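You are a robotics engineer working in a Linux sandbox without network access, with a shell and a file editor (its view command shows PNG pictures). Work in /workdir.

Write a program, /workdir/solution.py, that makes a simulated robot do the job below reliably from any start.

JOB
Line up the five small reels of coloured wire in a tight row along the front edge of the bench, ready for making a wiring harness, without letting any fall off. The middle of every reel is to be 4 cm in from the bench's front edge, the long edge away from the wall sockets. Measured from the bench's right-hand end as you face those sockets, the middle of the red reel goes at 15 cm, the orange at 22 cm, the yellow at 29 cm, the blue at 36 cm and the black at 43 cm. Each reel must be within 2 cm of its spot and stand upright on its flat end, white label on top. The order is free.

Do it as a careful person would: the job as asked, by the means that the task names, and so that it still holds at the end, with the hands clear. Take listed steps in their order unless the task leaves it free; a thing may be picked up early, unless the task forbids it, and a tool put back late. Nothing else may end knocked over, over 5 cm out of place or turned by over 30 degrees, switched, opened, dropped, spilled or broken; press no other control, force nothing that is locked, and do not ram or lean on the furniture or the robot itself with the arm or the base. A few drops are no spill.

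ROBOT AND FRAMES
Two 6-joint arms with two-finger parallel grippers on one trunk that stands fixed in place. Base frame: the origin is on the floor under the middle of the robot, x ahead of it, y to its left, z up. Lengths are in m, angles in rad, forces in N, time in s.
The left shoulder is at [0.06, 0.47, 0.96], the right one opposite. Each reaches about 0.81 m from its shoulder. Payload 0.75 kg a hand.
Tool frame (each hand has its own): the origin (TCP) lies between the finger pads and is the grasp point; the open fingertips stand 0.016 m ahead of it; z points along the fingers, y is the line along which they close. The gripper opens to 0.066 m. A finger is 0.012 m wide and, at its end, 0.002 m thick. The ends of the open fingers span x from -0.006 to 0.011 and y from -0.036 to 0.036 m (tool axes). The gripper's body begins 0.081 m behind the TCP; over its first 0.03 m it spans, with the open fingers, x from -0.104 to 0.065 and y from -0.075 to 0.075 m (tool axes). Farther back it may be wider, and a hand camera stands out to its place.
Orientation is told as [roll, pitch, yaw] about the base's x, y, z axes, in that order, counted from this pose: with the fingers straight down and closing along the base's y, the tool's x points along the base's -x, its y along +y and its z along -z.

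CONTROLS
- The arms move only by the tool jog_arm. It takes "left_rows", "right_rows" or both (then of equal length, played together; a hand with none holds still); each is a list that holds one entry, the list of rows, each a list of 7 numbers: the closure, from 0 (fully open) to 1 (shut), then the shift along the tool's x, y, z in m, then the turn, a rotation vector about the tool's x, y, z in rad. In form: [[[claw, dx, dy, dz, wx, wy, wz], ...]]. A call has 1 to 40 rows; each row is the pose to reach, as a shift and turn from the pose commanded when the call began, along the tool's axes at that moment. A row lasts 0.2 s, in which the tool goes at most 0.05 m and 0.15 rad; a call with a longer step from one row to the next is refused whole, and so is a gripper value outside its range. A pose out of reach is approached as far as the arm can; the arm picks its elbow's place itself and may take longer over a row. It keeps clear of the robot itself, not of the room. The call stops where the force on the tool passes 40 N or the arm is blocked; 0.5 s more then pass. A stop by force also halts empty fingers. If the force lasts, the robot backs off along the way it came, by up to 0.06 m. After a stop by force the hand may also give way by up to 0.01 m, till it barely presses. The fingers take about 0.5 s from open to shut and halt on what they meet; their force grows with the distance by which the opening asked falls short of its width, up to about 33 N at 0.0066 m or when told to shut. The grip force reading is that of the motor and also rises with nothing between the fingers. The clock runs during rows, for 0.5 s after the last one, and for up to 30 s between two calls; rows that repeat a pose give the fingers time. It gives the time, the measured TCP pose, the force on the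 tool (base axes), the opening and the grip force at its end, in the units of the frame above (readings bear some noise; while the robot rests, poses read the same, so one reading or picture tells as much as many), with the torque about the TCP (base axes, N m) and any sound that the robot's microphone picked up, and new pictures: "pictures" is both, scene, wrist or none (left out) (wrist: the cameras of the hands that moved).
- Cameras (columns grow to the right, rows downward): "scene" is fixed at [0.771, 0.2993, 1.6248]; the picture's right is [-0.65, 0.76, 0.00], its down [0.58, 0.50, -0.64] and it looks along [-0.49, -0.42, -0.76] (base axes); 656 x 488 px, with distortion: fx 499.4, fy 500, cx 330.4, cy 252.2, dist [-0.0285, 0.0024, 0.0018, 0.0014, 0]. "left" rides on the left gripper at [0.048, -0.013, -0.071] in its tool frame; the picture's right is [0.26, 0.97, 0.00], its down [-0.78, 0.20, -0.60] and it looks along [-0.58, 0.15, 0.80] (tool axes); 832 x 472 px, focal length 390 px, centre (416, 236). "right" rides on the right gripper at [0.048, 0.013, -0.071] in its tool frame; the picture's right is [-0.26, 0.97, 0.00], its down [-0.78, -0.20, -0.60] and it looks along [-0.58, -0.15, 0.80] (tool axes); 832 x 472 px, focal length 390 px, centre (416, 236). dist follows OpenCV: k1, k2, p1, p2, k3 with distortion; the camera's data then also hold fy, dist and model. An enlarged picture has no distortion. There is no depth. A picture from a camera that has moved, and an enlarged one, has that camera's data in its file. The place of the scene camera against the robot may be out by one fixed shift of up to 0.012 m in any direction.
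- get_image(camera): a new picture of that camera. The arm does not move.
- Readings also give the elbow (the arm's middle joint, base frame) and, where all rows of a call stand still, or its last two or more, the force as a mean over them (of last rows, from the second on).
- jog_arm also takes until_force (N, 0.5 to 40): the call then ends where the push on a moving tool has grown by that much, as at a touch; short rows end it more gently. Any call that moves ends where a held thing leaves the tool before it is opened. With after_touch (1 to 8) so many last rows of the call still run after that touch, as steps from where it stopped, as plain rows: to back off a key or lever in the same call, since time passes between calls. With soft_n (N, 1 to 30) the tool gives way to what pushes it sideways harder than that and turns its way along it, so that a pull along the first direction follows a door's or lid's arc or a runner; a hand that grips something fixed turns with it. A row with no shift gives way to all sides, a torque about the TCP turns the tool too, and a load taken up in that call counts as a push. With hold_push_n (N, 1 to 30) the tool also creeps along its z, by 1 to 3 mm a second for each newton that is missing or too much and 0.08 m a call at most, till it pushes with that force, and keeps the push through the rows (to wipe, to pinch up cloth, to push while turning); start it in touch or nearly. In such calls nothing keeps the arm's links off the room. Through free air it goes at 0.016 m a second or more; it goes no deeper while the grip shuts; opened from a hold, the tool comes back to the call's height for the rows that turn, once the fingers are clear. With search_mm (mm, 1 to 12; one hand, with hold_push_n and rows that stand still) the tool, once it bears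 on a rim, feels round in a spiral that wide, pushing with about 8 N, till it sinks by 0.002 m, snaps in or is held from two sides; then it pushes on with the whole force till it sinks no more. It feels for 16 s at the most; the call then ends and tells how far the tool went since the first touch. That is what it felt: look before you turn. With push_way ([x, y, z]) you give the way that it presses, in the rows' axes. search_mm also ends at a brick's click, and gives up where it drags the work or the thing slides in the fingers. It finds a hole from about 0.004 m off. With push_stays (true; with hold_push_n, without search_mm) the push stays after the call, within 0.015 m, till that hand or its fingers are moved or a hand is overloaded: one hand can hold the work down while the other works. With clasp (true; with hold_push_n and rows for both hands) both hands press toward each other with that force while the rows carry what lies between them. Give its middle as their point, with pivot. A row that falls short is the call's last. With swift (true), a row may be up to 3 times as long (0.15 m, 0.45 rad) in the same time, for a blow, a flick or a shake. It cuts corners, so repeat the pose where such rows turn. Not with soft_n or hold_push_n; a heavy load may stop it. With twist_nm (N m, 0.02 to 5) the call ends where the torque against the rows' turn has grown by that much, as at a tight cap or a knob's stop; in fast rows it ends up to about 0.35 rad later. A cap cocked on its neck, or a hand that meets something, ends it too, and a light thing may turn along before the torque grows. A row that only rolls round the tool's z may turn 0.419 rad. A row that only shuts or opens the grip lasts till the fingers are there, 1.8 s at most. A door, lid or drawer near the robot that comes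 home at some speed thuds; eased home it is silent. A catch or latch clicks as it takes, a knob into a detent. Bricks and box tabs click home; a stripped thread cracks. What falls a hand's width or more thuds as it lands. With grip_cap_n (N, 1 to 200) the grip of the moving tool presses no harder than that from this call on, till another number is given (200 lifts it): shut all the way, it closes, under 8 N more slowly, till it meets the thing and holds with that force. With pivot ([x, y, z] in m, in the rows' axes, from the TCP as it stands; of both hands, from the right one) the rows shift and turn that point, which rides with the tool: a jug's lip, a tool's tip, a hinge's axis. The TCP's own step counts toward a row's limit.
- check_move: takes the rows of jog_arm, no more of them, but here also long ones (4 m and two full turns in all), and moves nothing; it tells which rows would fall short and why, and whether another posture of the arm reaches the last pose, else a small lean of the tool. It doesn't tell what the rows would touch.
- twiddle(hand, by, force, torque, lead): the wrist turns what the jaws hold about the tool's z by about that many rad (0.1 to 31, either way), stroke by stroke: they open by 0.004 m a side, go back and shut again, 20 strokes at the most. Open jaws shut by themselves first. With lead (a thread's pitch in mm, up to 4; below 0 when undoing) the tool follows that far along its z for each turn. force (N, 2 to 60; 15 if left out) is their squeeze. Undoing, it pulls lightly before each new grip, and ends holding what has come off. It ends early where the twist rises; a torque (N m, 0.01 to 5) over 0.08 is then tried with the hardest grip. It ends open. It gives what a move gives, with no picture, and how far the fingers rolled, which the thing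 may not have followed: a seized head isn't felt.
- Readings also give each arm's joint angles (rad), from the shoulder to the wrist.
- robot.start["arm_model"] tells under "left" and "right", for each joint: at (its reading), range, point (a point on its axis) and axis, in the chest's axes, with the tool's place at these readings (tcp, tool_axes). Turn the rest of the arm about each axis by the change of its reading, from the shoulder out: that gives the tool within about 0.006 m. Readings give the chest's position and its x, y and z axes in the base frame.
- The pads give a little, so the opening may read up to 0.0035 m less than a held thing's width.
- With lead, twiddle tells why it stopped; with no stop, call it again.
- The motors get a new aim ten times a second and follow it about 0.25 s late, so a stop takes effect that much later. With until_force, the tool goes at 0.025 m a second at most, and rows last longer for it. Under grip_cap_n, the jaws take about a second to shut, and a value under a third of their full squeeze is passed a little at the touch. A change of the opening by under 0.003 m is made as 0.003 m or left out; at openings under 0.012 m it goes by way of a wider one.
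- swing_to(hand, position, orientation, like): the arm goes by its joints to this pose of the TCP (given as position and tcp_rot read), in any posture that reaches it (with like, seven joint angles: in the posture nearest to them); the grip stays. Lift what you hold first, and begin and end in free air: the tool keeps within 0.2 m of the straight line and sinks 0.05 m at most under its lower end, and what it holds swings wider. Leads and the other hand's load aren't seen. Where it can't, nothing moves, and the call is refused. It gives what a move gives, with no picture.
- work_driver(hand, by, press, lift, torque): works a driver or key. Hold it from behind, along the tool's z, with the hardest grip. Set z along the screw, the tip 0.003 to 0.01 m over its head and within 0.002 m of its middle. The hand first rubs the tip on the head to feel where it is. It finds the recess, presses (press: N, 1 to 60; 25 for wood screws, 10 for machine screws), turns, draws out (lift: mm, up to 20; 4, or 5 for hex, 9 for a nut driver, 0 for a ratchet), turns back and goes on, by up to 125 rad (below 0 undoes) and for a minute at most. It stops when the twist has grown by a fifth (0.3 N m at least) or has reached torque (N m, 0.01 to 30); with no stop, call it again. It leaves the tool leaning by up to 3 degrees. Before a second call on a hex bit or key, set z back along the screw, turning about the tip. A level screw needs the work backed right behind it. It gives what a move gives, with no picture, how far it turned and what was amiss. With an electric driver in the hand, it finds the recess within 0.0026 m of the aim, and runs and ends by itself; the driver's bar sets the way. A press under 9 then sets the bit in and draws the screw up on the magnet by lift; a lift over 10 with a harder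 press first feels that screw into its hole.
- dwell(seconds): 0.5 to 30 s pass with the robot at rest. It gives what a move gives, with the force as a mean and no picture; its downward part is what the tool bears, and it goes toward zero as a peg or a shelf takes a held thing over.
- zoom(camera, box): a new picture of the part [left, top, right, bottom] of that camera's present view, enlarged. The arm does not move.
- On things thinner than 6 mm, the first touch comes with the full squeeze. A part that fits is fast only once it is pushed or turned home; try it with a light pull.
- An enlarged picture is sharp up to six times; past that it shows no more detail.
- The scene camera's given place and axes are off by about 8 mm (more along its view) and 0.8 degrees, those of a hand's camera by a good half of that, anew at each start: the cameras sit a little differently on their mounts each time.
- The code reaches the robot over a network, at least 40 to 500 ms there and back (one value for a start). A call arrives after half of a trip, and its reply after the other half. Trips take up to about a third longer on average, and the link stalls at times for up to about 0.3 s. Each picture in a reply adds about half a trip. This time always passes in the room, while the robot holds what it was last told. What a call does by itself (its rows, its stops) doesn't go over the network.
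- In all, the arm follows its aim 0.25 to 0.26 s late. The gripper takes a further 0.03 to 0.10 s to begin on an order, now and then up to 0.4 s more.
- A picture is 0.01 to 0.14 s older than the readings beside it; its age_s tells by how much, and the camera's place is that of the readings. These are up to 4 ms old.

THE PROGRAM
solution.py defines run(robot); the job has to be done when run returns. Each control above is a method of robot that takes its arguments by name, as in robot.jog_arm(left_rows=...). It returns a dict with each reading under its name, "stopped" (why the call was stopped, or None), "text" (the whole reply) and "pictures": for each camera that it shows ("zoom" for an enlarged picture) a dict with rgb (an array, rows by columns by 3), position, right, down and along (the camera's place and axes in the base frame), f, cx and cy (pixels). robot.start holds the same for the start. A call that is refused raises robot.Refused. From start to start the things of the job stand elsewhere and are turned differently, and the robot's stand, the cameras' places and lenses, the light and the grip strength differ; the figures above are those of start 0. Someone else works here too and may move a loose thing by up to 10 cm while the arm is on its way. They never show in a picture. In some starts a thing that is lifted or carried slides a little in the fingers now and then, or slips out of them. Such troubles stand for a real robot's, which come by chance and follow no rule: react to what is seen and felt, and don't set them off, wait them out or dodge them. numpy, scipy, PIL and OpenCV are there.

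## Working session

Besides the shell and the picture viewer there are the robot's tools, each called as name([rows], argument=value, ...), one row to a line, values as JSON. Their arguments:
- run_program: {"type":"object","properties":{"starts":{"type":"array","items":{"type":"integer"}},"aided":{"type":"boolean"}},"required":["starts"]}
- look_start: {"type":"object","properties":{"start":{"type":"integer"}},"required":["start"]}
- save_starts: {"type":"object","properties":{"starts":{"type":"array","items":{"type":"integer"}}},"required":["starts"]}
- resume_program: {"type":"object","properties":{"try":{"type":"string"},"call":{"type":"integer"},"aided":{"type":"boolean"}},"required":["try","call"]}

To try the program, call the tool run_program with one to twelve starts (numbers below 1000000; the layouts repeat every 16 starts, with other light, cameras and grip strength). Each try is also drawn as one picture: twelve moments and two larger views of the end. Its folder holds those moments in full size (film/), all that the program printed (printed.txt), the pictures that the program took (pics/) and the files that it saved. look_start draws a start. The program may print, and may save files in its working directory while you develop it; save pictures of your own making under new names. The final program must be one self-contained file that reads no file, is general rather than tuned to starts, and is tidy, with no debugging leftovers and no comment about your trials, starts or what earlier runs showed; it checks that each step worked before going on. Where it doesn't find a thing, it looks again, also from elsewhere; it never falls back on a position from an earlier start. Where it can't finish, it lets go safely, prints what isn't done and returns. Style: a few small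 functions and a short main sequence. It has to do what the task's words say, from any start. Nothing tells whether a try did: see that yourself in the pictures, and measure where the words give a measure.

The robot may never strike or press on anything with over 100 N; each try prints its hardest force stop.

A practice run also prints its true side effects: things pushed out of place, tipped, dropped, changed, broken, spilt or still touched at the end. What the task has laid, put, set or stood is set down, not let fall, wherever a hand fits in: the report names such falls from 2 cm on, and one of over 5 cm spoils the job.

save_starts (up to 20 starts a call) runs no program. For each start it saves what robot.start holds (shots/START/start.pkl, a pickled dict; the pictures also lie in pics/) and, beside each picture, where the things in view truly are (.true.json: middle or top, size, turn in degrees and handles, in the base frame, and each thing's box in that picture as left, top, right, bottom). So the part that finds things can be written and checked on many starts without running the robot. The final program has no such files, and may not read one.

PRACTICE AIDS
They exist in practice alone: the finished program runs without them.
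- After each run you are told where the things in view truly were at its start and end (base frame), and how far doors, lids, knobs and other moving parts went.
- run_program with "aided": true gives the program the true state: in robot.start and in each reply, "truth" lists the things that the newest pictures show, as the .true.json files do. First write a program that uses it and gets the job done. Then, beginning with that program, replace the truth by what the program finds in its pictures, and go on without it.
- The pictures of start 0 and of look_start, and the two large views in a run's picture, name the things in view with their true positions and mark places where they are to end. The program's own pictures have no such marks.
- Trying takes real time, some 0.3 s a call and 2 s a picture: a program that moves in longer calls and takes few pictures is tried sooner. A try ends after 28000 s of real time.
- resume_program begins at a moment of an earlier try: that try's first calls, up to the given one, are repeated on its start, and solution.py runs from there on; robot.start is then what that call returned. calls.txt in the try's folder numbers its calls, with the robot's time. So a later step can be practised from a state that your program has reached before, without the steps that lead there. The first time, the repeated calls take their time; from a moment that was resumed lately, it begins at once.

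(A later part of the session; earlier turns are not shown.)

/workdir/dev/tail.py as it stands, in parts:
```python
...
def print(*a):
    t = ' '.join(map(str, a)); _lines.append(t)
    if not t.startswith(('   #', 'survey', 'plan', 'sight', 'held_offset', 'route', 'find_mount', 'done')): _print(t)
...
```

run_program(starts=[0,9,33,21], aided=true)

```text
start 0: the program ran to its end; ended at 288 s after 195 calls; force stops 0; side effects: none; picture: runs/012_start0/film.png
truly, at the start (base frame, m): wire reel middle [0.52, -0.113, 0.815], turned -74.0 degrees; electronics bench middle [0.773, 0.55, 0.4], turned -90.0 degrees; wire reel middle [0.51, 0.11, 0.815], turned -90.0 degrees; wire reel middle [0.503, -0.201, 0.815], turned -21.0 degrees; wire reel middle [0.48, 0.22, 0.815], turned -90.0 degrees; wire reel middle [0.52, 0.0, 0.815], turned -90.0 degrees; meter probe middle [0.622, 0.112, 0.805], turned -90.0 degrees; probe lead middle [0.622, 0.255, 0.815]; meter probe middle [0.652, 0.112, 0.805], turned -90.0 degrees; multimeter dial middle [0.677, 0.25, 0.839], turned to 0.0 degrees (shut 0.0, open 120.0); probe lead middle [0.693, 0.151, 0.809]; multimeter middle [0.689, 0.25, 0.82], turned -90.0 degrees; lithium cell middle [0.68, 0.02, 0.812], turned -90.0 degrees; lithium cell middle [0.68, -0.014, 0.812], turned -90.0 degrees
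truly, at the end (base frame, m): wire reel middle [0.39, -0.201, 0.815], turned -72.0 degrees; electronics bench middle [0.773, 0.55, 0.4], turned -90.0 degrees; wire reel middle [0.39, -0.128, 0.815], turned -72.0 degrees; wire reel middle [0.39, -0.058, 0.815], turned 10.0 degrees; wire reel middle [0.389, 0.007, 0.815], turned -113.0 degrees; wire reel middle [0.387, 0.083, 0.815], turned -78.0 degrees; probe lead middle [0.622, 0.255, 0.815]
truly, parts that move: multimeter dial turns from 0 (shut) to 120 (open) degrees: 0 at the start, 0 to 0 on the way, 0 at the end; test motor disc turns from 0 (shut) to 360 (open) degrees: -0 at the start, -0 to -0 on the way, -0 at the end; charge button slides from 0 (shut) to 3 (open) mm: -0 at the start, -0 to -0 on the way, -0 at the end; second sprung contact slides from 0 (shut) to 3 (open) mm: -0 at the start, -0 to -0 on the way, -0 at the end; first sprung contact slides from 0 (shut) to 3 (open) mm: -0 at the start, -0 to -0 on the way, -0 at the end
the black reel is not where it was

start 9: the program ran to its end; ended at 403 s after 245 calls; force stops 3, the hardest at 40 N; side effects: wire reel tipped; wire reel is still touched; picture: runs/012_start9/film.png
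truly, at the start (base frame, m): wire reel middle [0.504, -0.124, 0.815], turned 129.0 degrees; electronics bench middle [0.773, 0.55, 0.4], turned -90.0 degrees; wire reel middle [0.51, 0.11, 0.815], turned -90.0 degrees; wire reel middle [0.502, -0.209, 0.815], turned -171.0 degrees; wire reel middle [0.48, 0.22, 0.815], turned -90.0 degrees; wire reel middle [0.52, 0.0, 0.815], turned -90.0 degrees; meter probe middle [0.622, 0.112, 0.805], turned -90.0 degrees; meter probe middle [0.652, 0.112, 0.805], turned -90.0 degrees; probe lead middle [0.622, 0.255, 0.815]; lithium cell middle [0.68, 0.02, 0.812], turned -90.0 degrees; multimeter dial middle [0.677, 0.25, 0.839], turned to 0.0 degrees (shut 0.0, open 120.0); board brush middle [0.67, -0.115, 0.817], turned -10.0 degrees; lithium cell middle [0.68, -0.014, 0.812], turned -90.0 degrees; probe lead middle [0.693, 0.151, 0.809]; sponge middle [0.665, -0.195, 0.816]; cell tray middle [0.68, -0.015, 0.805], turned -90.0 degrees
truly, at the end (base frame, m): wire reel middle [0.389, -0.199, 0.815], turned 130.0 degrees; electronics bench middle [0.773, 0.55, 0.4], turned -90.0 degrees; wire reel middle [0.39, -0.13, 0.815], turned -73.0 degrees; wire reel middle [0.386, -0.063, 0.815], turned -149.0 degrees; wire reel middle [0.394, 0.007, 0.815], turned -114.0 degrees; wire reel middle [0.674, -0.002, 1.118], turned -108.0 degrees; lithium cell middle [0.68, -0.014, 0.812], turned -90.0 degrees; lithium cell middle [0.68, 0.02, 0.812], turned -90.0 degrees; lithium cell middle [0.68, -0.048, 0.812], turned -90.0 degrees; test motor disc middle [0.78, 0.115, 0.846], turned to -0.0 degrees (shut 0.0, open 360.0); cell tray middle [0.68, -0.015, 0.805], turned -90.0 degrees; board brush middle [0.67, -0.115, 0.817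], turned -10.0 degrees; meter probe middle [0.652, 0.112, 0.805], turned -90.0 degrees; cartridge fuse middle [0.79, 0.02, 0.805], turned -20.0 degrees; meter probe middle [0.622, 0.112, 0.805], turned -90.0 degrees; heat sink middle [0.795, -0.07, 0.808], turned -30.0 degrees
truly, parts that move: multimeter dial turns from 0 (shut) to 120 (open) degrees: 0 at the start, 0 to 0 on the way, 0 at the end; charge button slides from 0 (shut) to 3 (open) mm: -0 at the start, -0 to -0 on the way, -0 at the end; second sprung contact slides from 0 (shut) to 3 (open) mm: -0 at the start, -0 to -0 on the way, -0 at the end; test motor disc turns from 0 (shut) to 360 (open) degrees: -0 at the start, -0 to -0 on the way, -0 at the end; first sprung contact slides from 0 (shut) to 3 (open) mm: -0 at the start, -0 to -0 on the way, -0 at the end
the left arm was stopped: stopped in row 24 (left hand): the force on the tool passed its limit at 40 N (the readings are from after the stop); the commanded pose is now the measured one
the reel meets something above the bench
the left arm was stopped: stopped in row 3 (left hand): the force on the tool passed its limit at 40 N (the readings are from after the stop); the commanded pose is now the measured one
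the reel meets something above the bench
the reel meets something above the bench
the left arm was stopped: stopped in row 3 (left hand): the force on the tool passed its limit at 40 N (the readings are from after the stop); the commanded pose is now the measured one
NOT DONE: the row is not finished, since the left arm keeps being stopped

start 33: the program ran to its end; ended at 369 s after 219 calls; force stops 0; side effects: none; picture: runs/012_start33/film.png
truly, at the start (base frame, m): wire reel middle [0.499, -0.108, 0.815], turned -79.0 degrees; electronics bench middle [0.773, 0.55, 0.4], turned -90.0 degrees; wire reel middle [0.51, 0.11, 0.815], turned -90.0 degrees; wire reel middle [0.495, -0.197, 0.815], turned 66.0 degrees; wire reel middle [0.48, 0.22, 0.815], turned -90.0 degrees; wire reel middle [0.52, 0.0, 0.815], turned -90.0 degrees; meter probe middle [0.622, 0.112, 0.805], turned -90.0 degrees
truly, at the end (base frame, m): wire reel middle [0.389, -0.197, 0.815], turned -79.0 degrees; electronics bench middle [0.773, 0.55, 0.4], turned -90.0 degrees; wire reel middle [0.39, -0.127, 0.815], turned -70.0 degrees; wire reel middle [0.389, -0.059, 0.815], turned 85.0 degrees; wire reel middle [0.389, 0.01, 0.815], turned -113.0 degrees; wire reel middle [0.386, 0.078, 0.815], turned -93.0 degrees
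truly, parts that move: multimeter dial turns from 0 (shut) to 120 (open) degrees: 0 at the start, 0 to 0 on the way, 0 at the end; test motor disc turns from 0 (shut) to 360 (open) degrees: -0 at the start, -0 to -0 on the way, -0 at the end; charge button slides from 0 (shut) to 3 (open) mm: -0 at the start, -0 to -0 on the way, -0 at the end; second sprung contact slides from 0 (shut) to 3 (open) mm: -0 at the start, -0 to -0 on the way, -0 at the end; first sprung contact slides from 0 (shut) to 3 (open) mm: -0 at the start, -0 to -0 on the way, -0 at the end
the black reel is not quite where it was mapped
the blue reel is not quite where it was mapped
the black reel is not quite where it was mapped

start 21: the program ran to its end; ended at 290 s after 190 calls; force stops 0; side effects: none; picture: runs/012_start21/film.png
truly, at the start (base frame, m): wire reel middle [0.501, -0.123, 0.815], turned -179.0 degrees; electronics bench middle [0.773, 0.55, 0.4], turned -90.0 degrees; wire reel middle [0.51, 0.11, 0.815], turned -90.0 degrees; wire reel middle [0.513, -0.208, 0.815], turned 2.0 degrees; wire reel middle [0.48, 0.22, 0.815], turned -90.0 degrees; wire reel middle [0.52, 0.0, 0.815], turned -90.0 degrees; meter probe middle [0.622, 0.112, 0.805], turned -90.0 degrees; probe lead middle [0.622, 0.255, 0.815]; meter probe middle [0.652, 0.112, 0.805], turned -90.0 degrees; multimeter dial middle [0.677, 0.25, 0.839], turned to 0.0 degrees (shut 0.0, open 120.0); lithium cell middle [0.68, 0.02, 0.812], turned -90.0 degrees; probe lead middle [0.693, 0.151, 0.809]; lithium cell middle [0.68, -0.014, 0.812], turned -90.0 degrees; cell tray middle [0.68, -0.015, 0.805], turned -90.0 degrees; multimeter middle [0.689, 0.25, 0.82], turned -90.0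 degrees; lithium cell middle [0.68, -0.048, 0.812], turned -90.0 degrees
truly, at the end (base frame, m): wire reel middle [0.394, -0.198, 0.815], turned -179.0 degrees; electronics bench middle [0.773, 0.55, 0.4], turned -90.0 degrees; wire reel middle [0.395, -0.128, 0.815], turned -79.0 degrees; wire reel middle [0.393, -0.062, 0.815], turned 28.0 degrees; wire reel middle [0.393, 0.006, 0.815], turned -114.0 degrees; wire reel middle [0.382, 0.082, 0.815], turned -95.0 degrees
truly, parts that move: multimeter dial turns from 0 (shut) to 120 (open) degrees: 0 at the start, 0 to 0 on the way, 0 at the end; test motor disc turns from 0 (shut) to 360 (open) degrees: -0 at the start, -0 to -0 on the way, -0 at the end; charge button slides from 0 (shut) to 3 (open) mm: -0 at the start, -0 to -0 on the way, -0 at the end; second sprung contact slides from 0 (shut) to 3 (open) mm: -0 at the start, -0 to -0 on the way, -0 at the end
the yellow reel is not where it was
```

```bash
cd /workdir/dev; grep -E "^plan" ../runs/012_start9/log.txt | cut -c1-120; tail -42 ../runs/012_start9/log.txt | cut -c1-130; python summ.py ../runs/012_start{0,33,21}
```

```text
plan cost TEST 31.920712936781456 black right 55.0 [14.8365 10.4352]
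plan cost 0.7 yellow right (153.4,140.8) -> (40.0,290.0) lean 10 yaws [29.7484 50.5884]
plan cost 0.7 blue left (130.6,571.0) -> (40.0,360.0) lean 10 yaws [-30.7986 -54.3392]
plan cost 0.7 red right (155.3,226.0) -> (40.0,150.0) lean 10 yaws [37.7784 39.0289]
plan cost 6.4 orange left (160.6,460.0) -> (125.0,325.0) lean 30 yaws [-38.589  -49.9929]
plan cost 2.0 orange right (125.9,326.0) -> (40.0,220.0) lean 20 yaws [36.8781 65.7094]
plan cost 14.3 black left (248.4,345.5) -> (40.0,430.0) lean 50 yaws [-41.5298 -49.7811]
plan cost 14.7 black left (252.1,351.2) -> (40.0,430.0) lean 55 yaws [-40.9881 -49.787 ]
   #215 get_image {'camera': 'right'} [ 0.389 -0.199  0.815] [ 0.39  -0.13   0.815] [ 0.386 -0.063  0.815] [0.394 0.007 0.815] [0.
   #216 t355.3 jog_arm 3 right p[ 0.2514 -0.163   1.1606] r[-0.052 -0.169  0.26 ] F[1.2 1.1 1.2] w0.0657  
   #217 get_image {'camera': 'right'} [ 0.389 -0.199  0.815] [ 0.39  -0.13   0.815] [ 0.386 -0.063  0.815] [0.394 0.007 0.815] [0.
survey {'blue': '(44.7,357.2)', 'orange': '(40.7,219.7)', 'red': '(39.9,150.6)', 'yellow': '(36.8,287.1)', 'black': '(252.1,351.2)
plan cost 14.7 black left (252.1,351.2) -> (40.0,430.0) lean 55 yaws [-40.9881 -49.787 ]
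   #218 t357.8 swing_to  right p[ 0.2617 -0.3484  1.0558] r[-0.007  0.024  0.403] F[8.9 5.9 6.1] w0.0657  
   #219 t360.4 swing_to  left p[0.5313 0.063  0.9021] r[-0.002 -0.929 -0.709] F[-13.5  13.    3.5] w0.066  
   #220 get_image {'camera': 'left'} [ 0.389 -0.199  0.815] [ 0.39  -0.13   0.815] [ 0.386 -0.063  0.815] [0.394 0.007 0.815] [0.6
sight [ 0.6005 -0.0054  0.8279] diff [-1.9636 -4.1575 -1.441 ] level [-0.77   -1.2619  0.    ]
   #221 t363.4 jog_arm 8 left p[0.5726 0.0179 0.8469] r[-0.003 -0.931 -0.715] F[-18.4  15.6   3.2] w0.066  
   #222 get_image {'camera': 'left'} [ 0.389 -0.199  0.815] [ 0.39  -0.13   0.815] [ 0.386 -0.063  0.815] [0.394 0.007 0.815] [0.6
sight [ 0.6005 -0.0055  0.8281] diff [-0.0029 -0.1421  0.1607] level [-0.7611 -1.2105  0.    ]
   #223 t366.3 jog_arm 8 left p[ 0.5998 -0.0072  0.8201] r[-0.004 -0.93  -0.719] F[-23.   19.7   5.3] w0.066  
   #224 t367.9 jog_arm 3 left p[ 0.6003 -0.0077  0.8209] r[-0.011 -0.935 -0.707] F[-1.6  2.5  4.5] w0.0536  
   #225 t370.0 jog_arm 6 left p[ 0.6011 -0.0068  0.8546] r[-0.009 -0.923 -0.709] F[-2.7  2.6 -9.3] w0.0536  
   #226 t371.3 jog_arm 3 left p[ 0.6009 -0.0076  0.862 ] r[-0.009 -0.932 -0.707] F[ 22.8 -19.8  -8.8] w0.0536  
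   #227 t374.1 jog_arm 24 left p[0.5289 0.0315 0.8613] r[ 0.009 -0.927 -0.787] F[ 17.2  -8.4 -12.1] w0.0536  
   #228 get_image {'camera': 'left'} [ 0.389 -0.199  0.815] [ 0.39  -0.13   0.815] [ 0.386 -0.063  0.815] [0.394 0.007 0.815] [0.5
held_offset (0.0,0.0)
   #229 t376.7 jog_arm 21 left p[ 0.6808 -0.0173  0.9196] r[-0.007 -1.206 -0.665] F[-19.9  14.8   1.9] w0.0537  
   #230 t377.7 jog_arm 31 left p[ 0.6826 -0.0176  0.928 ] r[-0.005 -1.225 -0.665] F[ 4.9 -5.1  4.8] w0.0536  
   #231 t378.6 jog_arm 30 left p[ 0.6831 -0.0163  0.9256] r[ 0.002 -1.225 -0.667] F[ 9.2 -6.9  2.4] w0.0536  
   #232 t379.7 jog_arm 31 left p[ 0.6847 -0.0152  0.9256] r[-0.003 -1.223 -0.659] F[-17.5  11.8   1. ] w0.0536  
   #233 t380.6 jog_arm 35 left p[ 0.6846 -0.0146  0.9219] r[ 0.    -1.222 -0.665] F[-14.4  10.8   1.2] w0.0536  
the reel meets something above the bench
   #234 t382.2 jog_arm 12 left p[ 0.6903 -0.0102  1.0039] r[-0.014 -1.328 -0.646] F[-7.1  3.9  0.8] w0.0536  
   #235 t383.6 jog_arm 21 left p[ 0.6912 -0.0096  0.9564] r[ 0.007 -1.272 -0.66 ] F[ 9.2 -7.1 -4.2] w0.0536 stopped in row 3 (left
the left arm was stopped: stopped in row 3 (left hand): the force on the tool passed its limit at 40 N (the readings are from afte
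   #236 t385.2 jog_arm 9 left p[ 0.6902 -0.0095  0.9227] r[ 0.004 -1.271 -0.658] F[ 5.7 -5.5  5.2] w0.0536  
   #237 t386.8 jog_arm 13 left p[ 0.6942 -0.0127  0.9736] r[ 0.    -1.337 -0.658] F[ 9.2 -6.  -6. ] w0.0536  
   #238 t387.8 jog_arm 40 left p[ 0.6946 -0.0105  1.0124] r[-0.002 -1.394 -0.651] F[-6.6  4.6  2.5] w0.0537  
   #239 t389.8 jog_arm 6 left p[ 0.6963 -0.0116  0.9564] r[-0.025 -1.351 -0.627] F[ 21.  -16.1  -5.4] w0.0536  
the reel meets something above the bench
   #240 t391.4 jog_arm 14 left p[ 0.6868 -0.0202  1.034 ] r[ 0.065 -1.447 -0.729] F[ 2.2  0.1 -7.4] w0.0537  
   #241 t393.2 jog_arm 25 left p[ 0.6632 -0.0087  1.1755] r[ 3.037 -1.506  2.574] F[-5.7  4.6  0.6] w0.0537  
   #242 t394.7 jog_arm 40 left p[0.6596 0.0018 1.2131] r[-3.117 -1.421  2.452] F[-2.2 -0.6 -2.9] w0.0537  
   #243 t397.3 jog_arm 40 left p[ 0.6649 -0.0022  1.1974] r[-3.138 -1.401  2.473] F[-6.6  3.8  0.4] w0.0537  
   #244 t401.3 jog_arm 16 left p[ 0.6737 -0.0088  1.1139] r[-3.142 -1.41   2.48 ] F[ 22.  -18.    3.5] w0.0537  
the reel meets something above the bench
   #245 t402.5 jog_arm 29 left p[ 0.6693 -0.008   1.1251] r[-3.115 -1.4    2.449] F[-17.5  11.9  -1.8] w0.0537 stopped in row 3 (l
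the left arm was stopped: stopped in row 3 (left hand): the force on the tool passed its limit at 40 N (the readings are from afte
NOT DONE: the row is not finished, since the left arm keeps being stopped
012_start0 err [1. 2. 2. 3. 4.] F 32 moves 8 calls 195 ['#18 black (170+350j)->(246+302j)']
012_start33 err [3. 3. 1. 1. 4.] F 31 moves 11 calls 219 []
012_start21 err [4. 5. 4. 5. 8.] F 35 moves 8 calls 190 ['#72 yellow (163+142j)->(115+57j)']
```

```bash
cd /workdir/dev; python - <<'E'
import pickle,glob,collections,re
t0,log=pickle.load(open('../runs/012_start9/log.pkl','rb'))
for n in (227,229): print(n,log[n-1][2]['text'][:900],'\n',[k for k in log[n-1][2]]);print()
C=collections.Counter()
for f in glob.glob('../runs/01*/log.pkl')+glob.glob('../runs/009*/log.pkl'):
    t0,log=pickle.load(open(f,'rb'))
    for nm,kw,r in log:
        if nm=='get_image':continue
        for l in r['text'].split('\n'):
            if not re.match(r'(left_|right_|time|chest)',l): C[nm,re.sub(r'-?[\d.]+','N',l)[:230]]+=1
for k,v in C.most_common(30): print(v,k)
E
grep -n -E "^#?(20[0-9]|21[0-4]) |   #(19[5-9]|20[0-9])" ../runs/012_start9/log.txt | cut -c1-135
```

```text
227 time: 374.1
left_position: [0.5289, 0.0315, 0.8613]
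left_tcp_rot: [0.009, -0.927, -0.787]
left_force: [17.2, -8.4, -12.1]
left_wrist_torque: [0.13, 0.25, -0.16]
left_grip_width: 0.0536
left_gripper_force: 32.1
left_joint angles: [0.744, 0.689, 0.0, 1.492, 0.63, 0.042, -0.656]
left_elbow: [0.2341, 0.3099, 1.1539]
left hand out of reach, approached as far as the arm can: row 9 (row 9: the arm can't take that pose from this posture; short by 0.006 m and 0.0 rad)
right_position: [0.2609, -0.3494, 1.0551]
right_tcp_rot: [-0.005, 0.023, 0.4]
right_force: [3.9, 3.5, 0.7]
right_wrist_torque: [-0.14, 0.13, -0.02]
right_grip_width: 0.0657
right_gripper_force: 0.1
right_joint angles: [0.541, -0.396, 0.0, 1.984, -0.002, 1.578, 0.141]
right_elbow: [0.0079, -0.5008, 1.2598]
left joints allow a turn about the tool's z of: [2.618, -4.363]
chest position: [0.0, 0.0001, 0.96]
chest axes: [[1.0, 0.0, 0.0], 
 ['stopped', 'text', 'time', 'left_position', 'left_tcp_rot', 'left_force', 'left_wrist_torque', 'left_grip_width', 'left_gripper_force', 'left_joint angles', 'left_elbow', 'left hand out of reach, approached as far as the arm can', 'right_position', 'right_tcp_rot', 'right_force', 'right_wrist_torque', 'right_grip_width', 'right_gripper_force', 'right_joint angles', 'right_elbow', "left joints allow a turn about the tool's z of", 'chest position', 'chest axes', 'stops so far', 'truth']

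229 time: 376.7
left_position: [0.6808, -0.0173, 0.9196]
left_tcp_rot: [-0.007, -1.206, -0.665]
left_force: [-19.9, 14.8, 1.9]
left_wrist_torque: [0.12, 0.26, 0.01]
left_grip_width: 0.0537
left_gripper_force: 32.1
left_joint angles: [0.663, 1.232, 0.0, 0.38, 0.026, 0.323, -0.026]
left_elbow: [0.2991, 0.2839, 1.0031]
left hand out of reach, approached as far as the arm can: row 7 (row 7: joint 2 at its end (1 is at the shoulder); short by 0.015 m and 0.017 rad)
right_position: [0.2609, -0.3494, 1.0551]
right_tcp_rot: [-0.004, 0.023, 0.4]
right_force: [3.6, 3.4, 0.8]
right_wrist_torque: [-0.12, 0.05, -0.04]
right_grip_width: 0.0657
right_gripper_force: 0.1
right_joint angles: [0.541, -0.398, 0.0, 1.984, -0.002, 1.578, 0.141]
right_elbow: [0.0082, -0.502, 1.2601]
left joints allow a turn about the tool's z of: [2.967, -2.967]
chest position: [0.0, 0.0001, 0.96]
chest axes: [[1.0, 0.0, 0.0], [0. 
 ['stopped', 'text', 'time', 'left_position', 'left_tcp_rot', 'left_force', 'left_wrist_torque', 'left_grip_width', 'left_gripper_force', 'left_joint angles', 'left_elbow', 'left hand out of reach, approached as far as the arm can', 'right_position', 'right_tcp_rot', 'right_force', 'right_wrist_torque', 'right_grip_width', 'right_gripper_force', 'right_joint angles', 'right_elbow', "left joints allow a turn about the tool's z of", 'chest position', 'chest axes', 'stops so far', 'truth']

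2446 ('jog_arm', "right joints allow a turn about the tool's z of: [N, N]")
1075 ('jog_arm', "left joints allow a turn about the tool's z of: [N, N]")
33 ('jog_arm', 'stops so far: N, the hardest at N N')
9 ('jog_arm', 'left hand out of reach, approached as far as the arm can: row N (row N: joint N at its end (N is at the shoulder); short by N m and N rad)')
4 ('swing_to', 'stops so far: N, the hardest at N N')
4 ('jog_arm', 'left hand out of reach, approached as far as the arm can: row N (row N: the arm is stretched; short by N m and N rad)')
3 ('jog_arm', 'stopped in row N (left hand): the force on the tool passed its limit at N N (the readings are from after the stop); the commanded pose is now the measured one')
1 ('jog_arm', "left hand out of reach, approached as far as the arm can: row N (row N: the arm can't take that pose from this posture; short by N m and N rad)")
232:   #195 t312.1 jog_arm 8 left p[0.571  0.0114 0.851 ] r[-0.005 -0.846 -0.726] F[-19.4  17.2   2. ] w0.066  
233:   #196 t313.5 jog_arm 3 left p[0.5705 0.0153 0.8465] r[-0.002 -0.839 -0.723] F[ 20.8 -19.1  -6.8] w0.066  
234:   #197 t314.9 jog_arm 3 left p[0.5712 0.0122 0.8511] r[-0.002 -0.847 -0.723] F[-1.7  2.  -8. ] w0.066  
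235:   #198 get_image {'camera': 'left'} [ 0.389 -0.199  0.815] [ 0.39  -0.13   0.815] [ 0.386 -0.063  0.815] [0.394 0.007 0.815] [ 0.5
237:   #199 t317.8 jog_arm 8 left p[ 0.5957 -0.0113  0.8218] r[-0.005 -0.85  -0.719] F[-24.4  21.4   4.3] w0.066  
238:   #200 t319.4 jog_arm 3 left p[ 0.5966 -0.0112  0.8217] r[ 0.002 -0.848 -0.728] F[-15.3  15.1   3.9] w0.0541  
239:   #201 t321.6 jog_arm 6 left p[ 0.5962 -0.01    0.8553] r[-0.003 -0.841 -0.719] F[-1.5  1.8 -9.5] w0.0541  
240:   #202 t322.9 jog_arm 3 left p[ 0.5959 -0.0097  0.8585] r[-0.002 -0.84  -0.719] F[ 25.1 -21.4  -7. ] w0.0541  
241:   #203 t324.5 jog_arm 4 left p[ 0.5957 -0.0116  0.8606] r[-0.002 -0.846 -0.728] F[-24.1  22.1   2.3] w0.0541  
242:   #204 t330.5 jog_arm 24 left p[0.3881 0.0795 0.8542] r[-0.018 -0.836 -0.867] F[ 1.5 -2.4  2.8] w0.0541 stopped in row 24 (left ha
244:   #205 t331.9 jog_arm 3 left p[0.3868 0.0805 0.8532] r[-0.016 -0.815 -0.871] F[ -0.8   2.5 -11.7] w0.0541  
245:   #206 t336.3 jog_arm 18 left p[ 0.5975 -0.0078  0.8574] r[-0.019 -0.806 -0.869] F[-27.5  21.2   0.7] w0.0541  
246:   #207 t339.3 jog_arm 11 left p[ 0.5988 -0.0058  0.8211] r[-0.016 -0.815 -0.863] F[ 7.3 -3.9 10.5] w0.0541  
247:   #208 t340.3 jog_arm 1 left p[ 0.599  -0.0058  0.821 ] r[-0.016 -0.815 -0.863] F[ 3.3 -2.3 -0.5] w0.0541  
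248:   #209 t342.3 jog_arm 3 left p[ 0.5992 -0.0058  0.821 ] r[-0.016 -0.817 -0.863] F[ 8.8 -6.3  0. ] w0.066  
```

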